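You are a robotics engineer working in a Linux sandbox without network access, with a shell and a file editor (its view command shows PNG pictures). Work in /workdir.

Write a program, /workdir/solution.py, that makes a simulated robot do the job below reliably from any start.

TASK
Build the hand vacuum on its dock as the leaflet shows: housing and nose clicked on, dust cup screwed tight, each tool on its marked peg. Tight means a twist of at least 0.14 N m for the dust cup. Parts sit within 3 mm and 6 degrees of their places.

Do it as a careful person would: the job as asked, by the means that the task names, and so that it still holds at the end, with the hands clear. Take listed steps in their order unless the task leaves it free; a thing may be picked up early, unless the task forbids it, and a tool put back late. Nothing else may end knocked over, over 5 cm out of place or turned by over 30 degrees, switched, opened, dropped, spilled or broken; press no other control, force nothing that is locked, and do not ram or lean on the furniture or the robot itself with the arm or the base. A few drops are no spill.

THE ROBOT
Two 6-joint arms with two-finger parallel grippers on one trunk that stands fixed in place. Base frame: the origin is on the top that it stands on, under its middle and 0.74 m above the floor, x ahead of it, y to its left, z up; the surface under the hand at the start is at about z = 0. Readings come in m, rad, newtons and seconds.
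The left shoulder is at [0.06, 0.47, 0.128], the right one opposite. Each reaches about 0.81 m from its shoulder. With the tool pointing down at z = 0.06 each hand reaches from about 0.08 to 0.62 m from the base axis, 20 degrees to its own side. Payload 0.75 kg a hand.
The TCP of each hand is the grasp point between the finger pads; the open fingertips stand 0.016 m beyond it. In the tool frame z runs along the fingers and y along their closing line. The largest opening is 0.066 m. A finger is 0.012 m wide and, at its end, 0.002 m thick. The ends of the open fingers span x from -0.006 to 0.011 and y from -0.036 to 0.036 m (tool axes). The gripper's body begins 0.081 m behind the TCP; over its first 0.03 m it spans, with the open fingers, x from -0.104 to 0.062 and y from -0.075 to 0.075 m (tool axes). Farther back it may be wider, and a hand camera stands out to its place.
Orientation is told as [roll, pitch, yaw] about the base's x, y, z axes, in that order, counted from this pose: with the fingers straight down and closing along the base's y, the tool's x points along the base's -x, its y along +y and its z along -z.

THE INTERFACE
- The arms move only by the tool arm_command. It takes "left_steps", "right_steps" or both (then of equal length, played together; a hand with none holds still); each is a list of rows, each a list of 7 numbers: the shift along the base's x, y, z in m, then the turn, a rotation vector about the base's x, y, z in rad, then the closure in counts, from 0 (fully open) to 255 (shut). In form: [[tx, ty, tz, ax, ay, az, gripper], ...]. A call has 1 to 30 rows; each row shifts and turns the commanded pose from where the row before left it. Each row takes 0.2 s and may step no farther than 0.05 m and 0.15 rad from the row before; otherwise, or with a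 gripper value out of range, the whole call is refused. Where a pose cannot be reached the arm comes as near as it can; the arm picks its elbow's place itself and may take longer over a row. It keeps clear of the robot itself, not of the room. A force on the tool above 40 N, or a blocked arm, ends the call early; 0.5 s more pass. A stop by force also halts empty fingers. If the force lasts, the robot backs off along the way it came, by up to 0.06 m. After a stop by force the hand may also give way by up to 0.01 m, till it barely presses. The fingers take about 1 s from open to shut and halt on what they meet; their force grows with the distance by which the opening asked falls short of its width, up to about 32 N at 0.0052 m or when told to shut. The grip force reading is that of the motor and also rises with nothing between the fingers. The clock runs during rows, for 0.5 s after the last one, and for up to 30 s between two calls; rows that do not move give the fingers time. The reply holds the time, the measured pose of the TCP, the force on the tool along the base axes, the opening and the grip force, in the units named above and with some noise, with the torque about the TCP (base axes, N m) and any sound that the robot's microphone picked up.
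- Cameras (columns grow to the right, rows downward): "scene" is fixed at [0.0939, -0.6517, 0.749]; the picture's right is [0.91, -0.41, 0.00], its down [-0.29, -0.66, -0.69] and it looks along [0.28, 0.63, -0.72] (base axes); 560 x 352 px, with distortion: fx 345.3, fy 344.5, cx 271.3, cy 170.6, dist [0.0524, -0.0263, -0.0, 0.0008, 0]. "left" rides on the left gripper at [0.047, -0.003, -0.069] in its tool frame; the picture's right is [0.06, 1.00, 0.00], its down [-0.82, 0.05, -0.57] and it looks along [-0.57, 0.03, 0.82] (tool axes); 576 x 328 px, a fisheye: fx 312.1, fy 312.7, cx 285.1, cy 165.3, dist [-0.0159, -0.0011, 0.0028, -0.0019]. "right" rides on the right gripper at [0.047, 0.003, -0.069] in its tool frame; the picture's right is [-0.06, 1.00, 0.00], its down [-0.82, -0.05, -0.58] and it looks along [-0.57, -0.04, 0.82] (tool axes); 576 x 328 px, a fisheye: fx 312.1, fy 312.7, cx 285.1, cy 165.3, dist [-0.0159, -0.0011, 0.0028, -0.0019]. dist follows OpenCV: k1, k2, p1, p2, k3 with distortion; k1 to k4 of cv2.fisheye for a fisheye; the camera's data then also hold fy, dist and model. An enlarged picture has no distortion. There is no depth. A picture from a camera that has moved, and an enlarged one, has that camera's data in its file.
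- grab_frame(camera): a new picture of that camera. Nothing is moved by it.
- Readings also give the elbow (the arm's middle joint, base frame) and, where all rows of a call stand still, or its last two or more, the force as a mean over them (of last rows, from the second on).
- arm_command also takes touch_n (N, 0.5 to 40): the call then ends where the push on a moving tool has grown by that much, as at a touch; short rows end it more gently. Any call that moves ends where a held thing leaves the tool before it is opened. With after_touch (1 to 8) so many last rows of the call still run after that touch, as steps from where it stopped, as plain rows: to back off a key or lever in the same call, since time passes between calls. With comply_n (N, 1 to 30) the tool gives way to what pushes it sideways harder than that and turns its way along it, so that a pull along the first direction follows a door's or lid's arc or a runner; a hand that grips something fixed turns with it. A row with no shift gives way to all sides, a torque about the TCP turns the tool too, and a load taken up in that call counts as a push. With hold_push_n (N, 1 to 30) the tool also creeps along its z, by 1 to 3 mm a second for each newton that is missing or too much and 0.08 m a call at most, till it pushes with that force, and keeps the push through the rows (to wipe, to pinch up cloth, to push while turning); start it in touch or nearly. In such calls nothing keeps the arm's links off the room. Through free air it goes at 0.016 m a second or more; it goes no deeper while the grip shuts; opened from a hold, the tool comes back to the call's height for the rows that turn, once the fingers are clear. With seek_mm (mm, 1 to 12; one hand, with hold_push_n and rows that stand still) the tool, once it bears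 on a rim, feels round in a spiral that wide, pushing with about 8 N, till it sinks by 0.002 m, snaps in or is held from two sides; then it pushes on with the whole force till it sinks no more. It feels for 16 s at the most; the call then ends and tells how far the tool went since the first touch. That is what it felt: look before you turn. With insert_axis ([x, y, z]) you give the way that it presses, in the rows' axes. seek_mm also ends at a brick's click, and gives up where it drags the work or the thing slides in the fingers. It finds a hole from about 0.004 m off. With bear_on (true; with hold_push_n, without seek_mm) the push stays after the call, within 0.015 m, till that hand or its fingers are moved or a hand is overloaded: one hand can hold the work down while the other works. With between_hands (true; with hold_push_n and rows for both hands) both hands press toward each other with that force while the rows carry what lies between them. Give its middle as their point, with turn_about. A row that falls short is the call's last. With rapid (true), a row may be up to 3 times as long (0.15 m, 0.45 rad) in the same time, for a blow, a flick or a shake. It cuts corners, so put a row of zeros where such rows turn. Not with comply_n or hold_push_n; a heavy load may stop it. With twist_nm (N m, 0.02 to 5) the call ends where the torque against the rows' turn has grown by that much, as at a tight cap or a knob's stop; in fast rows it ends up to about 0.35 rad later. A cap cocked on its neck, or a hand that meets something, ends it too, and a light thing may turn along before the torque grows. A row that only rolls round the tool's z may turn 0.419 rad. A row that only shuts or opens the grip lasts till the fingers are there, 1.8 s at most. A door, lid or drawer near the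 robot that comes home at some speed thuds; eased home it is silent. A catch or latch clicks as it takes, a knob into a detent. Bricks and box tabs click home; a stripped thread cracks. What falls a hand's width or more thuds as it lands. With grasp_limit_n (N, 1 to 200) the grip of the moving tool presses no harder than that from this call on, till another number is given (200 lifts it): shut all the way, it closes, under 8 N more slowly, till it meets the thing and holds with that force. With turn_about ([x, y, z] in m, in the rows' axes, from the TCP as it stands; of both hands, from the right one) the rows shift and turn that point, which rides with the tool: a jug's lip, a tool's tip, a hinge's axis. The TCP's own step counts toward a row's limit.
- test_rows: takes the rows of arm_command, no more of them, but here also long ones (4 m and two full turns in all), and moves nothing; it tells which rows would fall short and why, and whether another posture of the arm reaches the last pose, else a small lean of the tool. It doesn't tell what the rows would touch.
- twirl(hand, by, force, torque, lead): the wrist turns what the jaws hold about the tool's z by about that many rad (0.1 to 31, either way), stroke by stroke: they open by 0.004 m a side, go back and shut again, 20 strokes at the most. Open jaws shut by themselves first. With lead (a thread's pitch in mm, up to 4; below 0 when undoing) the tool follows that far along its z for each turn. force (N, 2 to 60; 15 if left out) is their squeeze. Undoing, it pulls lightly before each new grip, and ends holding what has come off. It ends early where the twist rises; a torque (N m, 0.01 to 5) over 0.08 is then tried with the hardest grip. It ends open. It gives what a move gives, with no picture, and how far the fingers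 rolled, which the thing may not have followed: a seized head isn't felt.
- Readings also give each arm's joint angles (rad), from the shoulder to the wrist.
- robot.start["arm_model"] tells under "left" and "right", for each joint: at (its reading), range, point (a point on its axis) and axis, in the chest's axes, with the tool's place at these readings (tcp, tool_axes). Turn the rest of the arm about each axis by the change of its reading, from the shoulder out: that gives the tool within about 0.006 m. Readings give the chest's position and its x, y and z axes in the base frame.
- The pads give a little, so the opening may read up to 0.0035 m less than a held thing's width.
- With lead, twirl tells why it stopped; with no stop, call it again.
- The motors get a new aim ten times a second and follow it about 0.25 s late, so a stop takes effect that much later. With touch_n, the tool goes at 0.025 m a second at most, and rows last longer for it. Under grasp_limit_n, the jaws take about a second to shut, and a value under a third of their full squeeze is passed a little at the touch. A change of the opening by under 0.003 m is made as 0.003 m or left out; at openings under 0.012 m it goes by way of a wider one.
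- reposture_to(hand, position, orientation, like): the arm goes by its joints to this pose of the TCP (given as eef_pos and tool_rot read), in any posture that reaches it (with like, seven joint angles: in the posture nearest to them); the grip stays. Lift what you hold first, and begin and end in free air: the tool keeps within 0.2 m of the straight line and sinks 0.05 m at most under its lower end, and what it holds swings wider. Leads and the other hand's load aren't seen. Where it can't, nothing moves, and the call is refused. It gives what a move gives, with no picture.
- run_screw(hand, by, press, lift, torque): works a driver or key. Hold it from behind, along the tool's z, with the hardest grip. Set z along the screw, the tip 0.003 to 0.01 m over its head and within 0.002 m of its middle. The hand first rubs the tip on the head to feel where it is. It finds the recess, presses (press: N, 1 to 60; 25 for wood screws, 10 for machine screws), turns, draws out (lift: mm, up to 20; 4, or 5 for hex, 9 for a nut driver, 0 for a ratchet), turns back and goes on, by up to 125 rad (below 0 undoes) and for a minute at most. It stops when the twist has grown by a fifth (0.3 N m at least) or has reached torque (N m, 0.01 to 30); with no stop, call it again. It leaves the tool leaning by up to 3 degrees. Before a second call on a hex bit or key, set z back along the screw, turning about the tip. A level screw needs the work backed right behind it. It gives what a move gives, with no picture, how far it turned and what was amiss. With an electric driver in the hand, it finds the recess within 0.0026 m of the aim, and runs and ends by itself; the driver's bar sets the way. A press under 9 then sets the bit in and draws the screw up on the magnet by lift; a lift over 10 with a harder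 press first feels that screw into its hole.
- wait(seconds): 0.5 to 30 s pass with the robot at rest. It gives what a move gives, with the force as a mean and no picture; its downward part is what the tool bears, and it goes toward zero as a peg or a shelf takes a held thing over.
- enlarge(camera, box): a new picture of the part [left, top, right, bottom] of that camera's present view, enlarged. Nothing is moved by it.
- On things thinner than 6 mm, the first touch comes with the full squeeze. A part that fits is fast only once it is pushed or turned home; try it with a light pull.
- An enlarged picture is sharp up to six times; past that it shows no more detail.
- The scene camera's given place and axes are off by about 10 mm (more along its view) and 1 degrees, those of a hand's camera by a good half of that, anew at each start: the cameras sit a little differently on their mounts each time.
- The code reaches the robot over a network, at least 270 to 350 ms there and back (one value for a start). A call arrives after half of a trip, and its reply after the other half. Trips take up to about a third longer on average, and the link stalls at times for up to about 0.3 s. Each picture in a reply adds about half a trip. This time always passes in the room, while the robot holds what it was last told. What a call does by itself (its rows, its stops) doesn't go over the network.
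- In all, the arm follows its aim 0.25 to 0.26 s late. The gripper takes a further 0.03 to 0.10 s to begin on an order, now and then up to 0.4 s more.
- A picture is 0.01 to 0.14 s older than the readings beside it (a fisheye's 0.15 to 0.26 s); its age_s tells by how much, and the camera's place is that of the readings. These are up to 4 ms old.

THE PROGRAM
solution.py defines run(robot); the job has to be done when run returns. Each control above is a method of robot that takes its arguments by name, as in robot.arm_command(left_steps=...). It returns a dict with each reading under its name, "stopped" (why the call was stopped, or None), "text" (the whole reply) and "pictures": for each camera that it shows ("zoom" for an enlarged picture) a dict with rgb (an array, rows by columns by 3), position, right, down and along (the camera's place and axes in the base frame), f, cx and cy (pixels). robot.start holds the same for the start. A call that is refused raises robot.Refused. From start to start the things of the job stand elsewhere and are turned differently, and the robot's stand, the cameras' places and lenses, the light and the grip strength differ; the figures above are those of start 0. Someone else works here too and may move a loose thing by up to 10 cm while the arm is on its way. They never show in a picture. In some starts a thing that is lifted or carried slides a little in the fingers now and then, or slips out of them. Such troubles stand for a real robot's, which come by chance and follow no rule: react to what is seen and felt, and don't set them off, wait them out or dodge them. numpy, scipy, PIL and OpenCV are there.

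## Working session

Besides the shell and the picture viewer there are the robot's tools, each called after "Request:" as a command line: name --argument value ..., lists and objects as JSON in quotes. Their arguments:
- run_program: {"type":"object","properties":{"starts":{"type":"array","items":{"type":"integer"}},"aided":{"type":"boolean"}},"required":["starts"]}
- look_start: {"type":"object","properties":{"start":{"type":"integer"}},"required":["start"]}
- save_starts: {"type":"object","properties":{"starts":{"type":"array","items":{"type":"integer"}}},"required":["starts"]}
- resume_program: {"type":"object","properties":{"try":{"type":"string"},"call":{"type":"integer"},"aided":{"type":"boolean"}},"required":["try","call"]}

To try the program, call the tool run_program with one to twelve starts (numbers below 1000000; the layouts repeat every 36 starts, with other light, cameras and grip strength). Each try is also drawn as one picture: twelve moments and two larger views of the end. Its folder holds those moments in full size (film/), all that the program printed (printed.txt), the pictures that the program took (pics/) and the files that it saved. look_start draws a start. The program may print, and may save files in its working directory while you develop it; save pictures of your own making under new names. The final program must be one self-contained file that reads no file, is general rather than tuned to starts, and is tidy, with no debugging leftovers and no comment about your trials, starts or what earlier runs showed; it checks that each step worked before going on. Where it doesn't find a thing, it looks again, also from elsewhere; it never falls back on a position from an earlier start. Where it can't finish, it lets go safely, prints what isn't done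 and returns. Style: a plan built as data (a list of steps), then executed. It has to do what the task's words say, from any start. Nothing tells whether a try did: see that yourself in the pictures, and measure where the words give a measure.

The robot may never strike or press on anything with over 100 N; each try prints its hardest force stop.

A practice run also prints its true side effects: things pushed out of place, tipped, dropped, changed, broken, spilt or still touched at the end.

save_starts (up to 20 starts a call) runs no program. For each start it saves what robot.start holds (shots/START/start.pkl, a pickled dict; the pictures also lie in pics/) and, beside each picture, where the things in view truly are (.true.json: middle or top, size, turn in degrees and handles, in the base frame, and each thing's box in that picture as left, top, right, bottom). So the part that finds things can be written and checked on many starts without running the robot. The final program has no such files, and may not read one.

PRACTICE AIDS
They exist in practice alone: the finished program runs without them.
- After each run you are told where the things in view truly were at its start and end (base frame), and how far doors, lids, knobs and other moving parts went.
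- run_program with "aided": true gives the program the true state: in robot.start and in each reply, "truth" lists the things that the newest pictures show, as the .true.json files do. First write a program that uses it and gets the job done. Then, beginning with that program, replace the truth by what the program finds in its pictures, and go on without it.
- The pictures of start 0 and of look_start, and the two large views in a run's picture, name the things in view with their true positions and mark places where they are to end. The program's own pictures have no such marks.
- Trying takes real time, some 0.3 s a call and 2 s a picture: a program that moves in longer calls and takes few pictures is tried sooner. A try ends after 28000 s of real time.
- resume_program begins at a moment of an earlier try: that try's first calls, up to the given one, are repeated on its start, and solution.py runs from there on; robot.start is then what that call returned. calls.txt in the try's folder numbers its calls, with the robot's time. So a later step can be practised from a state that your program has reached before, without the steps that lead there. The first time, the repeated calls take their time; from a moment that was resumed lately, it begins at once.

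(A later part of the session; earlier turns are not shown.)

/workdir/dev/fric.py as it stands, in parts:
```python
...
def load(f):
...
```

```bash
cd /workdir && cat src/e_cell.py src/f_calibration.py dev/exp_survey.py dev/hooks.py dev/data.py dev/build.py
```

```text
# ---------------------------------------------------------------- the room and ways through it

ARM_FOOT = Turned([(0, 0), (115, 0), (115, 30), (80, 75), (70, 170), (0, 170)])
UNKNOWN = [Hull(grid((50, 800), (-350, 350), (0, 120))), Hull(grid((180, 800), (-650, 650), (0, 120))),
           Hull(grid((490, 800), (-330, 330), (0, 120)).tolist()
                + grid((570, 800), (-330, 330), (290,)).tolist())]


class Cell:
    """Both arms and all that is known to stand round them."""

    def __init__(self, robot):
        self.robot, self.state = robot, robot.start
        self.arms = [Arm(self, name) for name in ('left', 'right')]
        self.things = {f'unknown {k}': Thing('unknown', shape, pose()) for k, shape in enumerate(UNKNOWN)}
        self.feet = [Thing('foot', ARM_FOOT, pose((x, y, 0))) for x, y in
                     ((0.06, 0.47), (0.06, -0.47), (-0.05, 0))]

    def call(self, control, **arguments):
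        reply = getattr(self.robot, control)(**arguments)
        self.state = reply if 'left_joint angles' in reply else self.state
        dev.call(self, control, arguments, reply)  #DEV
        for arm in self.arms:
            if arm.load:
                arm.load.pose = arm.pose @ invert(arm.grasp)
        return reply

    def clearance(self, arm, q, opening=None, cargo=None, ignore=(), extra=(), alone=False):
        """Least distance of the arm, and of the cargo points in its tool frame, from all else."""
        opening = arm.opening if opening is None else opening
        if cargo is None:
            cargo = carry(invert(arm.grasp), arm.load.shape.corners) if arm.load else np.zeros((0, 3))
        centres, radii = arm.balls(q, opening, cargo)
        forearm, camera = centres[:, -10:-7], centres[:, -15, None]
        least = norm(forearm - camera).min(1) - 0.06
        if not alone:
            others, sizes = arm.other.balls(arm.other.joints, arm.other.opening)
            others, sizes = others[::-1][:-1], np.maximum(sizes[::-1][:-1], 0.008)
            near = norm(centres - others.mean(0)) < norm(others - others.mean(0)).max() + 0.12
            room = np.ones(near.shape)
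            room[near] = (cdist(centres[near], others) - sizes).min(1, initial=1)
            least = np.minimum(least, (room - radii).min(1) - 0.01)
        centres, radii = centres[:, :-3], radii[:-3]
        least = np.minimum(least, (centres[..., 2] - radii).min(1))
        low, high = centres.min(1), centres.max(1)
        for thing in (*self.things.values(), *self.feet, *extra):
            if thing is arm.load or thing in ignore:
                continue
            corners = carry(thing.pose, thing.shape.corners)
            near = ((low < corners.max(0) + 0.07) & (high > corners.min(0) - 0.07)).all(1)
            if near.any():
                room = thing.shape.distance(local(thing.pose, centres[near])) - radii
                least[near] = np.minimum(least[near], room.min(1))
        return np.minimum(least, 0.03)

    def route(self, arm, goal, margin=0.018):
        """A short way of straight legs in joint space that keeps clear, or None."""
        ends = [arm.joints, goal]
        room = self.clearance(arm, np.array(ends)) - 1.5 * MM
        nodes, exits = list(ends), [[0], [1]]
        for end, own in zip(ends, exits):
            T = forward(arm.side, end)
            inward = unit((shoulder(arm.side) - T[:3, 3]) * (1, 1, 0))
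            for up, back, home in grid((0, 0.05, 0.11, 0.18), (0, 0.07), (0, 0.09))[1:]:
                q = inverse(arm.side, shifted(T, up * UP - back * T[:3, 2] + home * inward))
                if reachable(q):
                    own.append(len(nodes))
                    nodes.append(q)
        middles = [[]]
        for waist, lift in grid(np.linspace(ends[0][0], goal[0], 3), (-0.9, -0.4)):
            middles.append([len(nodes)])
            nodes.append(np.r_[waist, lift, 1.1 - lift, (ends[0][3:] + goal[3:]) / 2])
        nodes = np.array(nodes)
        lengths = cdist(nodes * LEVERS, nodes * LEVERS)
        ways = [list(dict.fromkeys([0, a, *middle, b, 1]))
                for a, middle, b in itertools.product(exits[0], middles, exits[1])]
        ways.sort(key=lambda way: lengths[way[:-1], way[1:]].sum() + 0.02 * len(way))
        tips = [forward(arm.side, end)[:3, 3] for end in ends]
        clear = {}

        def is_clear(leg):
            if leg not in clear:
                q = np.linspace(*nodes[list(leg)], int(lengths[leg] / 0.014) + 2)
                away = cdist(forward(arm.side, q)[:, :3, 3], tips)
                wanted = np.minimum(margin, (room + 0.15 * np.maximum(away - 0.01, 0)).min(1))
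                clear[leg] = (self.clearance(arm, q) >= wanted).all()
            return clear[leg]

        for way in ways:
            legs = sorted(zip(way, way[1:]), key=lambda leg: (leg not in clear, lengths[leg]))
            if all(map(is_clear, legs)):
                return nodes[way[1:]]
            if len(clear) > 150:
                break
        return None

    def travel(self, arm, goal, speed=None):
        way = self.route(arm, goal)
        if way is None and not self.is_parked(arm.other) and not arm.other.load:
            self.park(arm.other)
            way = self.route(arm, goal)
        if way is None:
            way = self.route(arm, goal, margin=0.006)
        if way is None:
            raise Trouble(f'no free way for the {arm.name} arm')
        arm.follow(way, speed or (0.16 if arm.load else 0.22))
        if not arm.aim_known and not arm.load and self.clearance(arm, arm.joints[None]) > 0.025:
            arm.reset_aim()

    @staticmethod
    def parking(arm):
        return inverse(arm.side, pose((0.27, 0.42 * arm.side, 0.3), pointing(-0.3 * arm.side, 0.2)))

    def is_parked(self, arm):
        return abs(arm.joints - self.parking(arm)).max() < 0.1

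    def park(self, arm):
        if not self.is_parked(arm):
            way = self.route(arm, self.parking(arm))
            if way is None:
                way = self.route(arm, self.parking(arm), margin=0.0)
            if way is None:
                raise Trouble(f'the {arm.name} arm has no free way out')
            arm.follow(way, 0.22, hold=0)

    def viewpoints(self, arm, point, distances, elevations, rolls=(0,), alone=False):
        """Free postures whose camera looks at the point, as joints and (heading, elevation, distance)."""
        ahead = np.arctan2(*(point - shoulder(arm.side))[1::-1])
        choices = grid(ahead + np.arange(-5, 6) * 0.3, elevations, distances, rolls)
        heading, elevation, distance, roll = choices.T
        sight = pointing(heading, np.pi / 2 - elevation)
        axes = sight @ about(2, roll) @ about(1, 25 * DEG)
        q = inverse(arm.side, pose(point - distance[:, None] * sight[..., 2] - axes @ arm.mount[:3, 3], axes))
        choices, q = choices[reachable(q)], q[reachable(q)]
        free = self.clearance(arm, q, alone=alone) > 0.02 if len(q) else []
        return q[free], choices[free]


# ---------------------------------------------------------------- calibration

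def mount_from_fingers(cell, arm):
    """Where the camera sits on the hand, from a picture of the fingers."""
    for attempt in range(4):
        arm.jaws((46 + 4 * attempt) * MM)
        view = arm.picture()
        view.blockers = []
        tries = [Thing('fingers', fingers(arm.opening), arm.pose) for _ in range(3)]
        scores = [locate(view, thing, spread(6, 6, 0.8, 0.8)) for thing in tries]
        log('fingers', arm.name, np.round(scores, 2))  #DEV
        keep('fingers', view, [tries[np.argmax(scores)]], opening=arm.opening)  #DEV
        if max(scores) > 0.5:
            arm.jaws(WIDEST)
            return invert(tries[np.argmax(scores)].pose) @ view.pose
        arm.follow([arm.joints + (0.1, 0, 0, 0, 0, 0.3)])
    raise Trouble(f'the {arm.name} camera does not see its fingers')


class Calibration:
    """Joint offsets and camera mounts of both arms, from many sights of the dock."""

    def __init__(self, cell):
        self.cell, self.sights = cell, []
        self.by_fingers = [mount_from_fingers(cell, arm) for arm in cell.arms]
        for arm, mount in zip(cell.arms, self.by_fingers):
            arm.mount = mount

    def add(self, view, dock, start):
        """Takes in that the view shows the dock at the pose `start`, and solves anew."""
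        self.sights.append((view.arm, view.readings, invert(view.pose) @ start))
        arms = self.cell.arms

        def unpack(x):
            mounts = [nudged(arm.given_mount, step, arm.given_mount[:3, 3])
                      for arm, step in zip(arms, x[12:24].reshape(2, 6))]
            place = pose((*(start[:2, 3] + x[24:26]), BOARD_TOP), about(2, yaw(start) + x[26]))
            return x[:12].reshape(2, 6), mounts, place

        def misfit(x):
            offsets, mounts, place = unpack(x)
            terms = [offsets.ravel() / np.tile([0.8, 0.5, 0.5, 2, 1.5, 1.5], 2) / DEG,
                     x[12:24] / np.tile(spread(6, 6, 0.6, 0.6), 2)]
            terms += [gap(invert(seen), invert(mount)) / spread(0.5, 0.6, 0.4, 0.4)
                      for seen, mount in zip(self.by_fingers, mounts)]
            for arm, readings, seen in self.sights:
                k = arms.index(arm)
                error = gap(forward(arm.side, readings + offsets[k]) @ mounts[k] @ seen, place)
                terms.append(error / spread(0.6, 0.7, 0.2, 0.15))
            return np.concatenate(terms)

        solution = least_squares(misfit, np.zeros(27), loss='soft_l1', f_scale=2.5, x_scale=0.01,
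                                 max_nfev=12, ftol=1e-3)
        offsets, mounts, dock.pose = unpack(solution.x)
        for arm, own, mount in zip(arms, offsets, mounts):
            arm.offsets, arm.mount = own, mount
        log('  calib', np.degrees(offsets).round(1).tolist(), dock.pose[:2, 3], np.degrees(yaw(dock.pose)).round(1), 'worst', abs(solution.fun[24:]).max().round(1))  #DEV

    def look_round(self, arm, dock, wanted=5):
        """Looks at the dock from postures that differ as much as they can."""
        q, _ = self.cell.viewpoints(arm, dock.centre, (0.27, 0.32, 0.38), np.arange(0.5, 1.5, 0.15),
                                    rolls=(-0.6, 0, 0.6), alone=True)
        weights, taken = np.array([3, 2, 2, 1, 1.5, 0.5]), [arm.joints]
        for _ in range(wanted + 4):
            sights = sum(sight[0] is arm for sight in self.sights)
            if sights >= wanted:
                return
            novelty = cdist(q * weights, taken * weights).min(1)
            taken.append(q[np.argmax(novelty - 0.45 * norm((q - arm.joints) * weights))])
            try:
                self.cell.travel(arm, taken[-1])
            except Trouble:
                continue
            view = arm.picture(dock.centre, 0.17 if sights < 2 else 0.14)
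            unsure = (spread(14, 10, 2.5, 2.5), spread(5, 5, 1.5, 1.5), spread(2.5, 2.5, 0.6, 0.6))
            tries = [dock.at(dock.pose) for _ in range(3 if sights < 2 else 1)]
            scores = [locate(view, thing, unsure[min(sights, 2)]) for thing in tries]
            log('dock', arm.name, np.round(scores, 2), (gap(tries[np.argmax(scores)].pose, dock.pose) * np.repeat([1e3, 1 / DEG], 3)).round(1))  #DEV
            keep('dock', view, [tries[np.argmax(scores)]])  #DEV
            if max(scores) > 0.3:
                self.add(view, dock, tries[np.argmax(scores)].pose)
        if sights < 3:
            raise Trouble(f'the {arm.name} camera sees too little of the dock')

def sweep(cell, arm, spots):
    views = []
    for x, y in spots:
        point = np.array([x, y * arm.side, 0.02])
        q, choices = cell.viewpoints(arm, point, (0.34, 0.38, 0.42, 0.46), np.arange(0.7, 1.45, 0.1), alone=True)
        ahead = np.arctan2(*(point - shoulder(arm.side))[1::-1])
        cost = abs(choices[:, 1] - 1.25) + 3 * abs(choices[:, 2] - 0.42) + 0.3 * abs(choices[:, 0] - ahead)
        cell.travel(arm, q[np.argmin(cost)])
        views.append(arm.picture())
    return views

def run(robot):
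    cell = Cell(robot); T = {t['name']: t for t in robot.start['truth']}
    for arm in cell.arms:
        arm.reset_aim(); cell.park(arm)
    cal = Calibration(cell)
    views = []; dock = None
    for arm in cell.arms:
        views += sweep(cell, arm, [(0.47, 0.33), (0.33, 0.45), (0.2, 0.33), (0.36, 0.2), (0.18, 0.1), (0.34, 0.0)])
        T.update(dev.truth or {}); t = T['charging dock']
        for v in views[-6:]: keep('raw', v)
        dock = dock or Thing('dock', DOCK, pose((*t['centre'][:2], BOARD_TOP), about(2, t['yaw'] * DEG)))
        cal.look_round(arm, dock)
        cell.park(arm)
    cell.things = {'lf': Thing('lf', UNKNOWN[2], pose()), 'low': Thing('low', Hull(grid((50, 800), (-650, 650), (0, 90))), pose())}
    for arm in cell.arms:
        for name, t in sorted(T.items(), key=lambda kv: -abs(kv[1]['centre'][1])):
            P = np.array(t['centre'])
            if name.split()[0] in ('hand', 'charging') or P[1] * arm.side <= 0: continue
            q, ch = cell.viewpoints(arm, P, (0.2, 0.24, 0.28), np.arange(0.7, 1.45, 0.15), alone=True)
            if not len(q): continue
            cell.travel(arm, q[np.argmin(abs(ch[:, 1] - 1) + 10 * ch[:, 2] + norm((q - arm.joints) * LEVERS))])
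            keep('close ' + name, arm.picture(P, 0.075))
        cell.park(arm)
    pickle.dump(dict(offsets=[a.offsets for a in cell.arms], mounts=[a.mount for a in cell.arms], dock=dock.pose, truth=T), open('cal.pkl', 'wb'))
    print(dock.pose[:2, 3], yaw(dock.pose) / DEG)
import pickle
"""development hooks (stripped from the final program)"""
import os; os.environ['OPENBLAS_NUM_THREADS']='1'
import pickle,time,cv2,numpy as np
np.set_printoptions(precision=4,suppress=True,linewidth=200)
class Dev:
    n=0; t=0; k=0; truth=None; file=None; calls=[]; echo=False; cell=None
    def call(s,cell,control,arguments,reply):
        s.n+=1; s.t=reply.get('t',s.t); s.cell=cell
        if reply.get('truth'): s.truth={t['name']:t for t in reply['truth']}
        txt=reply.get('text','')
        if reply.get('stopped') or any(w in txt for w in('sound','click','thud','crack')): log('  !!',control,reply.get('stopped'),[l for l in txt.split('\n') if any(w in l for w in('sound','click','thud','crack'))])
        s.reply=reply
    def start(s): return int(os.getcwd().split('start')[-1].split('_')[0])
dev=Dev()
def log(*a):
    if dev.echo: print(*a); return
    if dev.file is None: dev.file=open('log.txt','w')
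    print('%4d %5.0f %4.0f'%(dev.n,dev.t,time.process_time()),*a,file=dev.file,flush=True)
def overlay(view,things,others=()):
    im=(255*(view.rgb[...,::-1]/255.)**0.7).astype(np.uint8).copy()
    for t in things:
        for u in view.trace(t,[*things,*others],spacing=8)[1]: cv2.circle(im,tuple(np.round(u*8).astype(int)),8,(0,0,255),-1,16,3)
    return im
def keep(tag,view,things=(),others=(),**more):
    if dev.echo: return
    dev.k+=1; name='v%03d_%s'%(dev.k,tag.replace(' ','_'))
    cell=view.arm.cell
    d=dict(png=cv2.imencode('.png',view.rgb)[1],f=view.focal,c=view.centre,pose=view.pose,arm=view.arm.name,readings=view.readings,hands=[(b.name,b.pose,b.shape.members[0][0].members[0][1][1,3]*2) for b in view.blockers],
           things={t.name:t.pose for t in things},world={k:t.pose for k,t in cell.things.items()},truth=dev.truth,**more)
    pickle.dump(d,open(name+'.pkl','wb')); cv2.imwrite(name+'.jpg',overlay(view,list(things),others)); log('    kept',name)
from core import *
import pickle,glob
from mont import mont
dev.echo=True
def load_view(f,cal=None):
    d=pickle.load(open(f,'rb')); v=View.__new__(View); v.rgb=cv2.imdecode(d['png'],1); v.focal=d['f']; v.centre=d['c']; v.size=np.array(v.rgb.shape[1::-1]); v.fields={}; v.pose=d['pose']; v.d=d; v.name=f
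    v.blockers=[Thing(n,Group([(fingers(w),pose()),(PALM,pose())]),T) for n,T,w in d['hands']]
    if cal:
        k=d['arm']=='right'; T=forward(1-2*k,d['readings']+cal['offsets'][k]); v.pose=T@cal['mounts'][k]; v.blockers[k].pose=T
    return v
def load_run(r,kind='raw',calibrated=True):
    cal=pickle.load(open(r+'/cal.pkl','rb')); return [load_view(f,cal if calibrated else None) for f in sorted(glob.glob(r+f'/v*_{kind}*.pkl'))],cal
RUNS=sorted(glob.glob('/workdir/runs/010_*'),key=lambda s:int(s.split('start')[1]))
"""python3 dev/build.py [final | dev/exp_x.py]  -> solution.py (and dev/core.py for offline use)"""
import sys,glob,re
src=''.join(open(f).read() for f in sorted(glob.glob('/workdir/src/*.py')))
arg=sys.argv[1] if len(sys.argv)>1 else ''
devsrc="import os,sys; os.environ['OPENBLAS_NUM_THREADS']='1'; sys.path.insert(0,'/workdir/dev')\n"+src
open('/workdir/dev/core.py','w').write(devsrc)
if arg=='final': out=''.join(l for l in src.splitlines(True) if not l.rstrip().endswith('#DEV'))
elif arg=='core': sys.exit()
else: out=devsrc+(open(arg).read() if arg else '')
open('/workdir/solution.py','w').write(out); compile(out,'solution.py','exec'); print(len(out.splitlines()),'lines')
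```

```bash
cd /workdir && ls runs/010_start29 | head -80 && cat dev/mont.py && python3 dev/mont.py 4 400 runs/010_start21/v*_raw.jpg
```

```text
cal.pkl
calls.txt
film
film.png
log.txt
pics
printed.txt
solution.py
v001_fingers.jpg
v001_fingers.pkl
v002_fingers.jpg
v002_fingers.pkl
v003_raw.jpg
v003_raw.pkl
v004_raw.jpg
v004_raw.pkl
v005_raw.jpg
v005_raw.pkl
v006_raw.jpg
v006_raw.pkl
v007_raw.jpg
v007_raw.pkl
v008_raw.jpg
v008_raw.pkl
v009_dock.jpg
v009_dock.pkl
v010_dock.jpg
v010_dock.pkl
v011_dock.jpg
v011_dock.pkl
v012_dock.jpg
v012_dock.pkl
v013_dock.jpg
v013_dock.pkl
v014_raw.jpg
v014_raw.pkl
v015_raw.jpg
v015_raw.pkl
v016_raw.jpg
v016_raw.pkl
v017_raw.jpg
v017_raw.pkl
v018_raw.jpg
v018_raw.pkl
v019_raw.jpg
v019_raw.pkl
v020_dock.jpg
v020_dock.pkl
v021_dock.jpg
v021_dock.pkl
v022_dock.jpg
v022_dock.pkl
v023_dock.jpg
v023_dock.pkl
v024_dock.jpg
v024_dock.pkl
v025_close_battery_handle.jpg
v025_close_battery_handle.pkl
v026_close_motor_housing.jpg
v026_close_motor_housing.pkl
v027_close_fan_motor.jpg
v027_close_fan_motor.pkl
v028_close_pleated_filter.jpg
v028_close_pleated_filter.pkl
v029_close_foam_filter.jpg
v029_close_foam_filter.pkl
v030_close_nose_cone.jpg
v030_close_nose_cone.pkl
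v031_close_dusting_brush.jpg
v031_close_dusting_brush.pkl
v032_close_dust_cup.jpg
v032_close_dust_cup.pkl
v033_close_wide_nozzle.jpg
v033_close_wide_nozzle.pkl
v034_close_slot_nozzle.jpg
v034_close_slot_nozzle.pkl
v035_close_mesh_shroud.jpg
v035_close_mesh_shroud.pkl
import sys,cv2,numpy as np,glob,os
def mont(files,out,cols=4,size=440,gamma=0.7,label=True):
    ims=[]
    for f in files:
        im=cv2.imread(f) if isinstance(f,str) else f
        s=size/max(im.shape[:2]); im=cv2.resize(im,None,fx=s,fy=s,interpolation=cv2.INTER_AREA if s<1 else cv2.INTER_CUBIC)
        im=(255*(im/255.)**gamma).astype(np.uint8)
        if label and isinstance(f,str): cv2.putText(im,'/'.join(f.split('/')[-2:])[-34:-4],(3,14),0,0.42,(0,255,255),1)
        ims.append(im)
    H=max(i.shape[0] for i in ims); W=max(i.shape[1] for i in ims)
    ims=[cv2.copyMakeBorder(i,0,H-i.shape[0],0,W-i.shape[1],0) for i in ims]
    while len(ims)%cols: ims.append(np.zeros_like(ims[0]))
    cv2.imwrite(out,np.vstack([np.hstack(ims[i:i+cols]) for i in range(0,len(ims),cols)]))
if __name__=='__main__':
    a=sys.argv; mont(a[3:],'/workdir/tmp/a.png',int(a[1]),int(a[2]))
```

View /workdir/tmp/a.png

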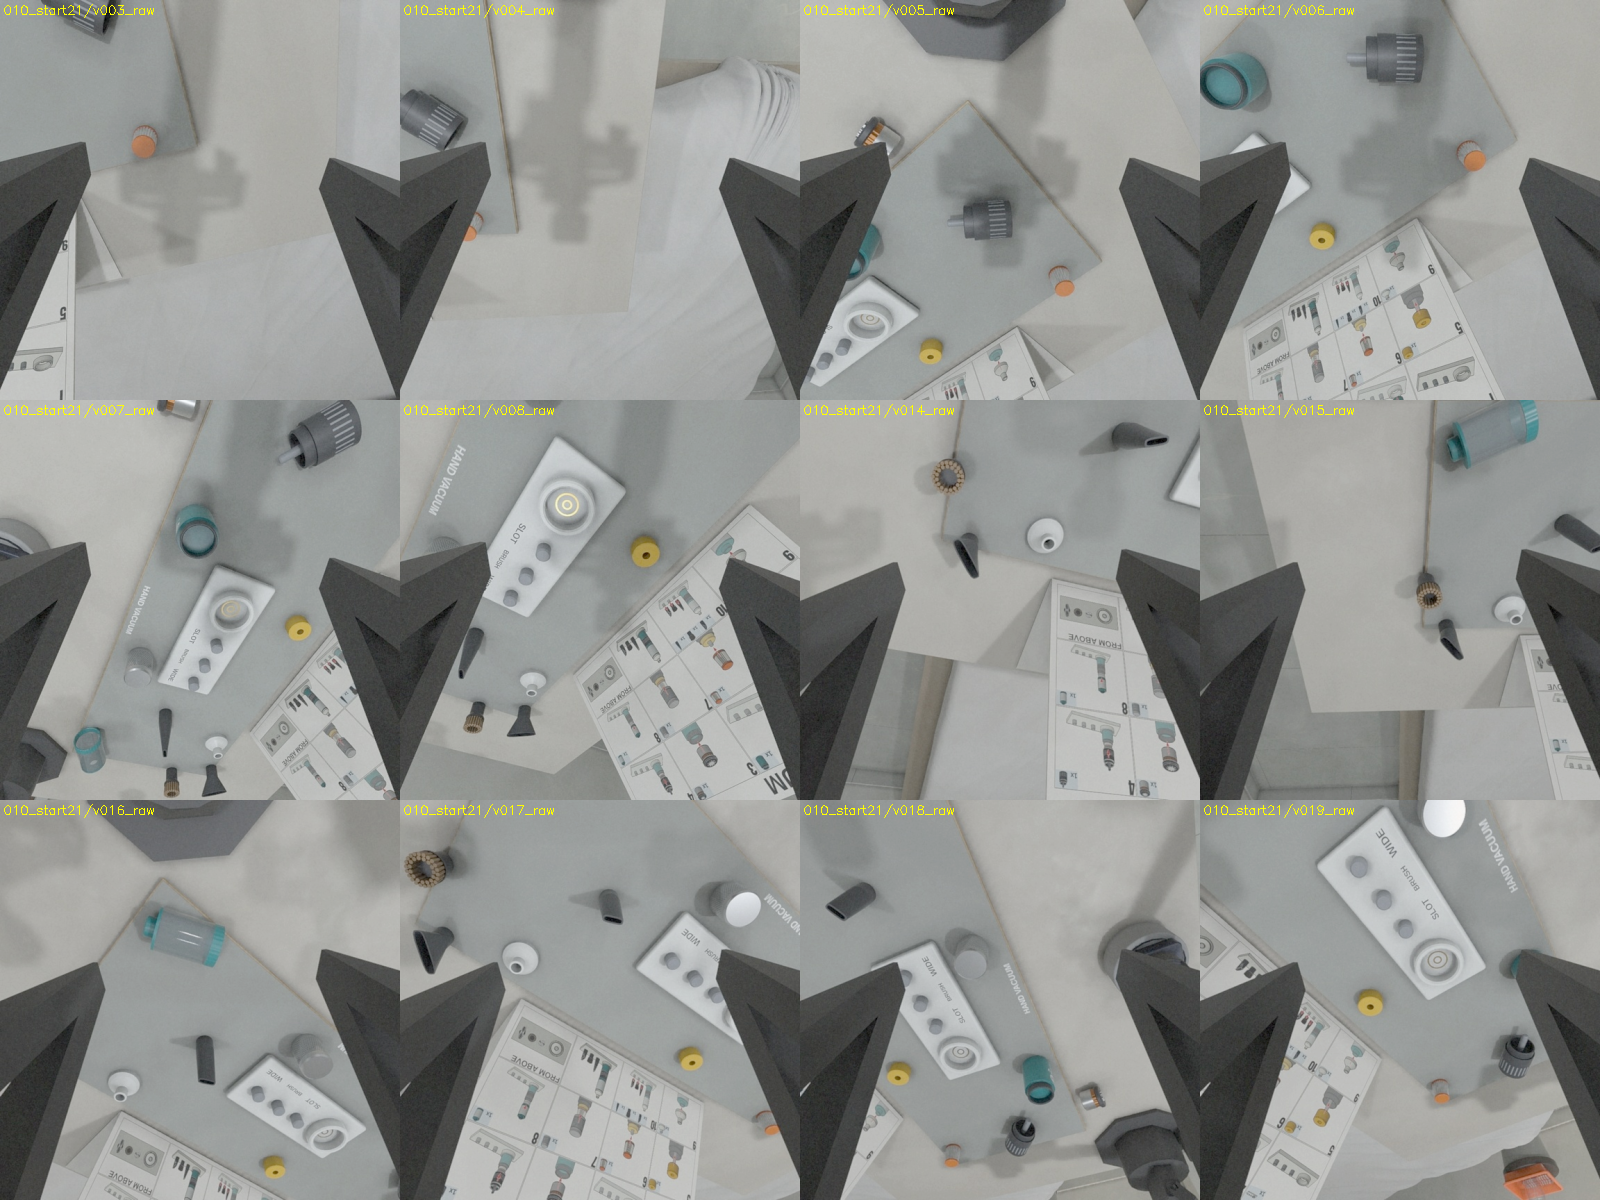

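View /workdir/start0/pics/000_scene.png

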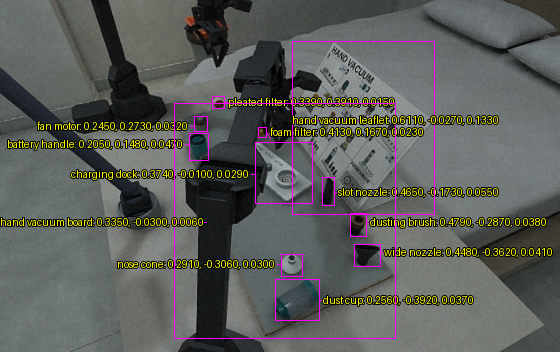

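```bash
cd /workdir && python3 dev/mont.py 6 266 runs/010_start21/v*_close*.jpg runs/010_start21/v009_dock.jpg runs/010_start25/v*_close*.jpg runs/010_start25/v009_dock.jpg  runs/010_start14/v*_close*.jpg runs/010_start14/v009_dock.jpg
```

```text
(no output)
```

View /workdir/tmp/a.png

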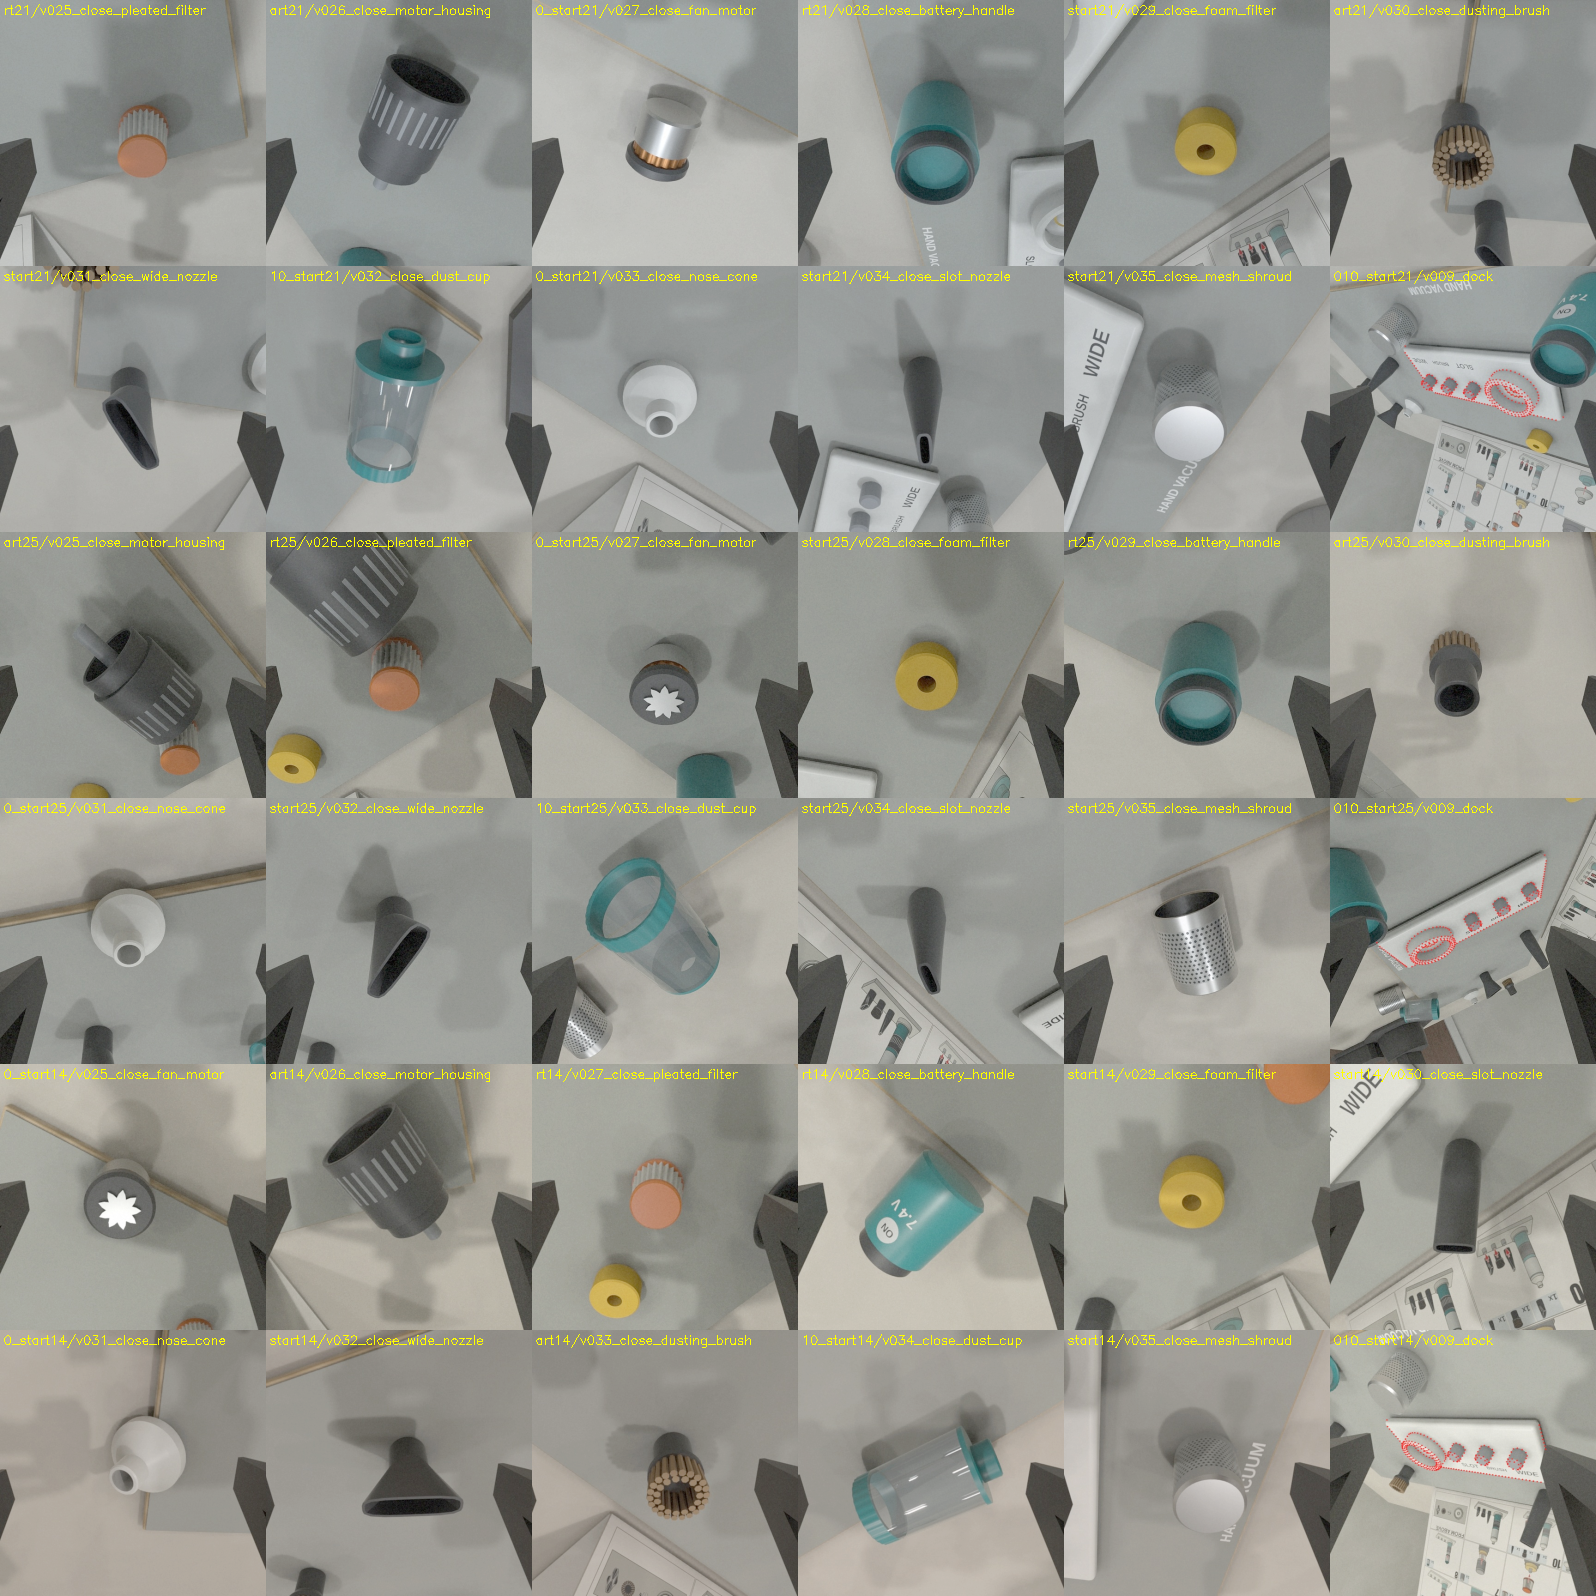

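```bash
cd /workdir && python3 - <<'E'
import json,glob,numpy as np
for n in ('hand vacuum board','hand vacuum leaflet'):
    r=[]
    for s in range(36):
        for f in glob.glob(f'shots/{s}/pics/*scene*.true.json'):
            d=json.load(open(f)); d=d if isinstance(d,list) else d.get('things',d)
            for t in d:
                if t['name']==n: r.append([s,*t['centre'],t['yaw'],*t['size']])
    r=np.array(r); print(n,len(r)); print(r[:,1:].min(0),r[:,1:].max(0)); print(np.round(r[:,2],3)); print(np.round(r[:,4],1))
E
python3 dev/mont.py 3 530 runs/010_start3/v00[568]_raw.jpg runs/010_start3/v01[479]_raw.jpg
```

```text
hand vacuum board 36
[ 3.24e-01 -3.00e-02  6.00e-03 -9.10e+01  7.80e-01  3.20e-01  1.20e-02] [ 3.35e-01  9.10e-02  6.00e-03 -8.90e+01  7.80e-01  3.20e-01  1.20e-02]
[-0.03  -0.03  -0.03  -0.03   0.02   0.07   0.02  -0.03  -0.03  -0.03
 -0.03  -0.03  -0.03  -0.03  -0.03  -0.014 -0.03   0.091 -0.03  -0.03
 -0.03  -0.02  -0.03  -0.03  -0.03  -0.03  -0.03   0.07  -0.03  -0.03
 -0.026 -0.03  -0.03  -0.03  -0.014 -0.03 ]
[-90. -90. -90. -90. -90. -90. -90. -90. -90. -90. -90. -90. -90. -90.
 -90. -91. -90. -90. -90. -90. -90. -90. -90. -90. -90. -90. -90. -90.
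 -89. -90. -90. -90. -90. -90. -90. -90.]
hand vacuum leaflet 35
[ 6.05e-01 -7.40e-02  1.33e-01 -9.10e+01  4.20e-01  1.93e-01  2.65e-01] [ 6.15e-01  8.60e-02  1.33e-01 -8.90e+01  4.20e-01  1.93e-01  2.65e-01]
[-0.027  0.017 -0.049 -0.03   0.027  0.086  0.059 -0.03  -0.03  -0.03
 -0.03  -0.028 -0.021 -0.074 -0.03  -0.044  0.045 -0.03  -0.03  -0.022
 -0.03  -0.061 -0.03  -0.015 -0.058 -0.03   0.08  -0.023 -0.03  -0.033
 -0.03  -0.03  -0.03  -0.03  -0.03 ]
[-90. -90. -89. -90. -89. -89. -90. -90. -90. -90. -90. -89. -89. -90.
 -90. -90. -90. -90. -90. -90. -90. -91. -90. -90. -91. -90. -90. -91.
 -90. -89. -90. -90. -90. -90. -90.]
```

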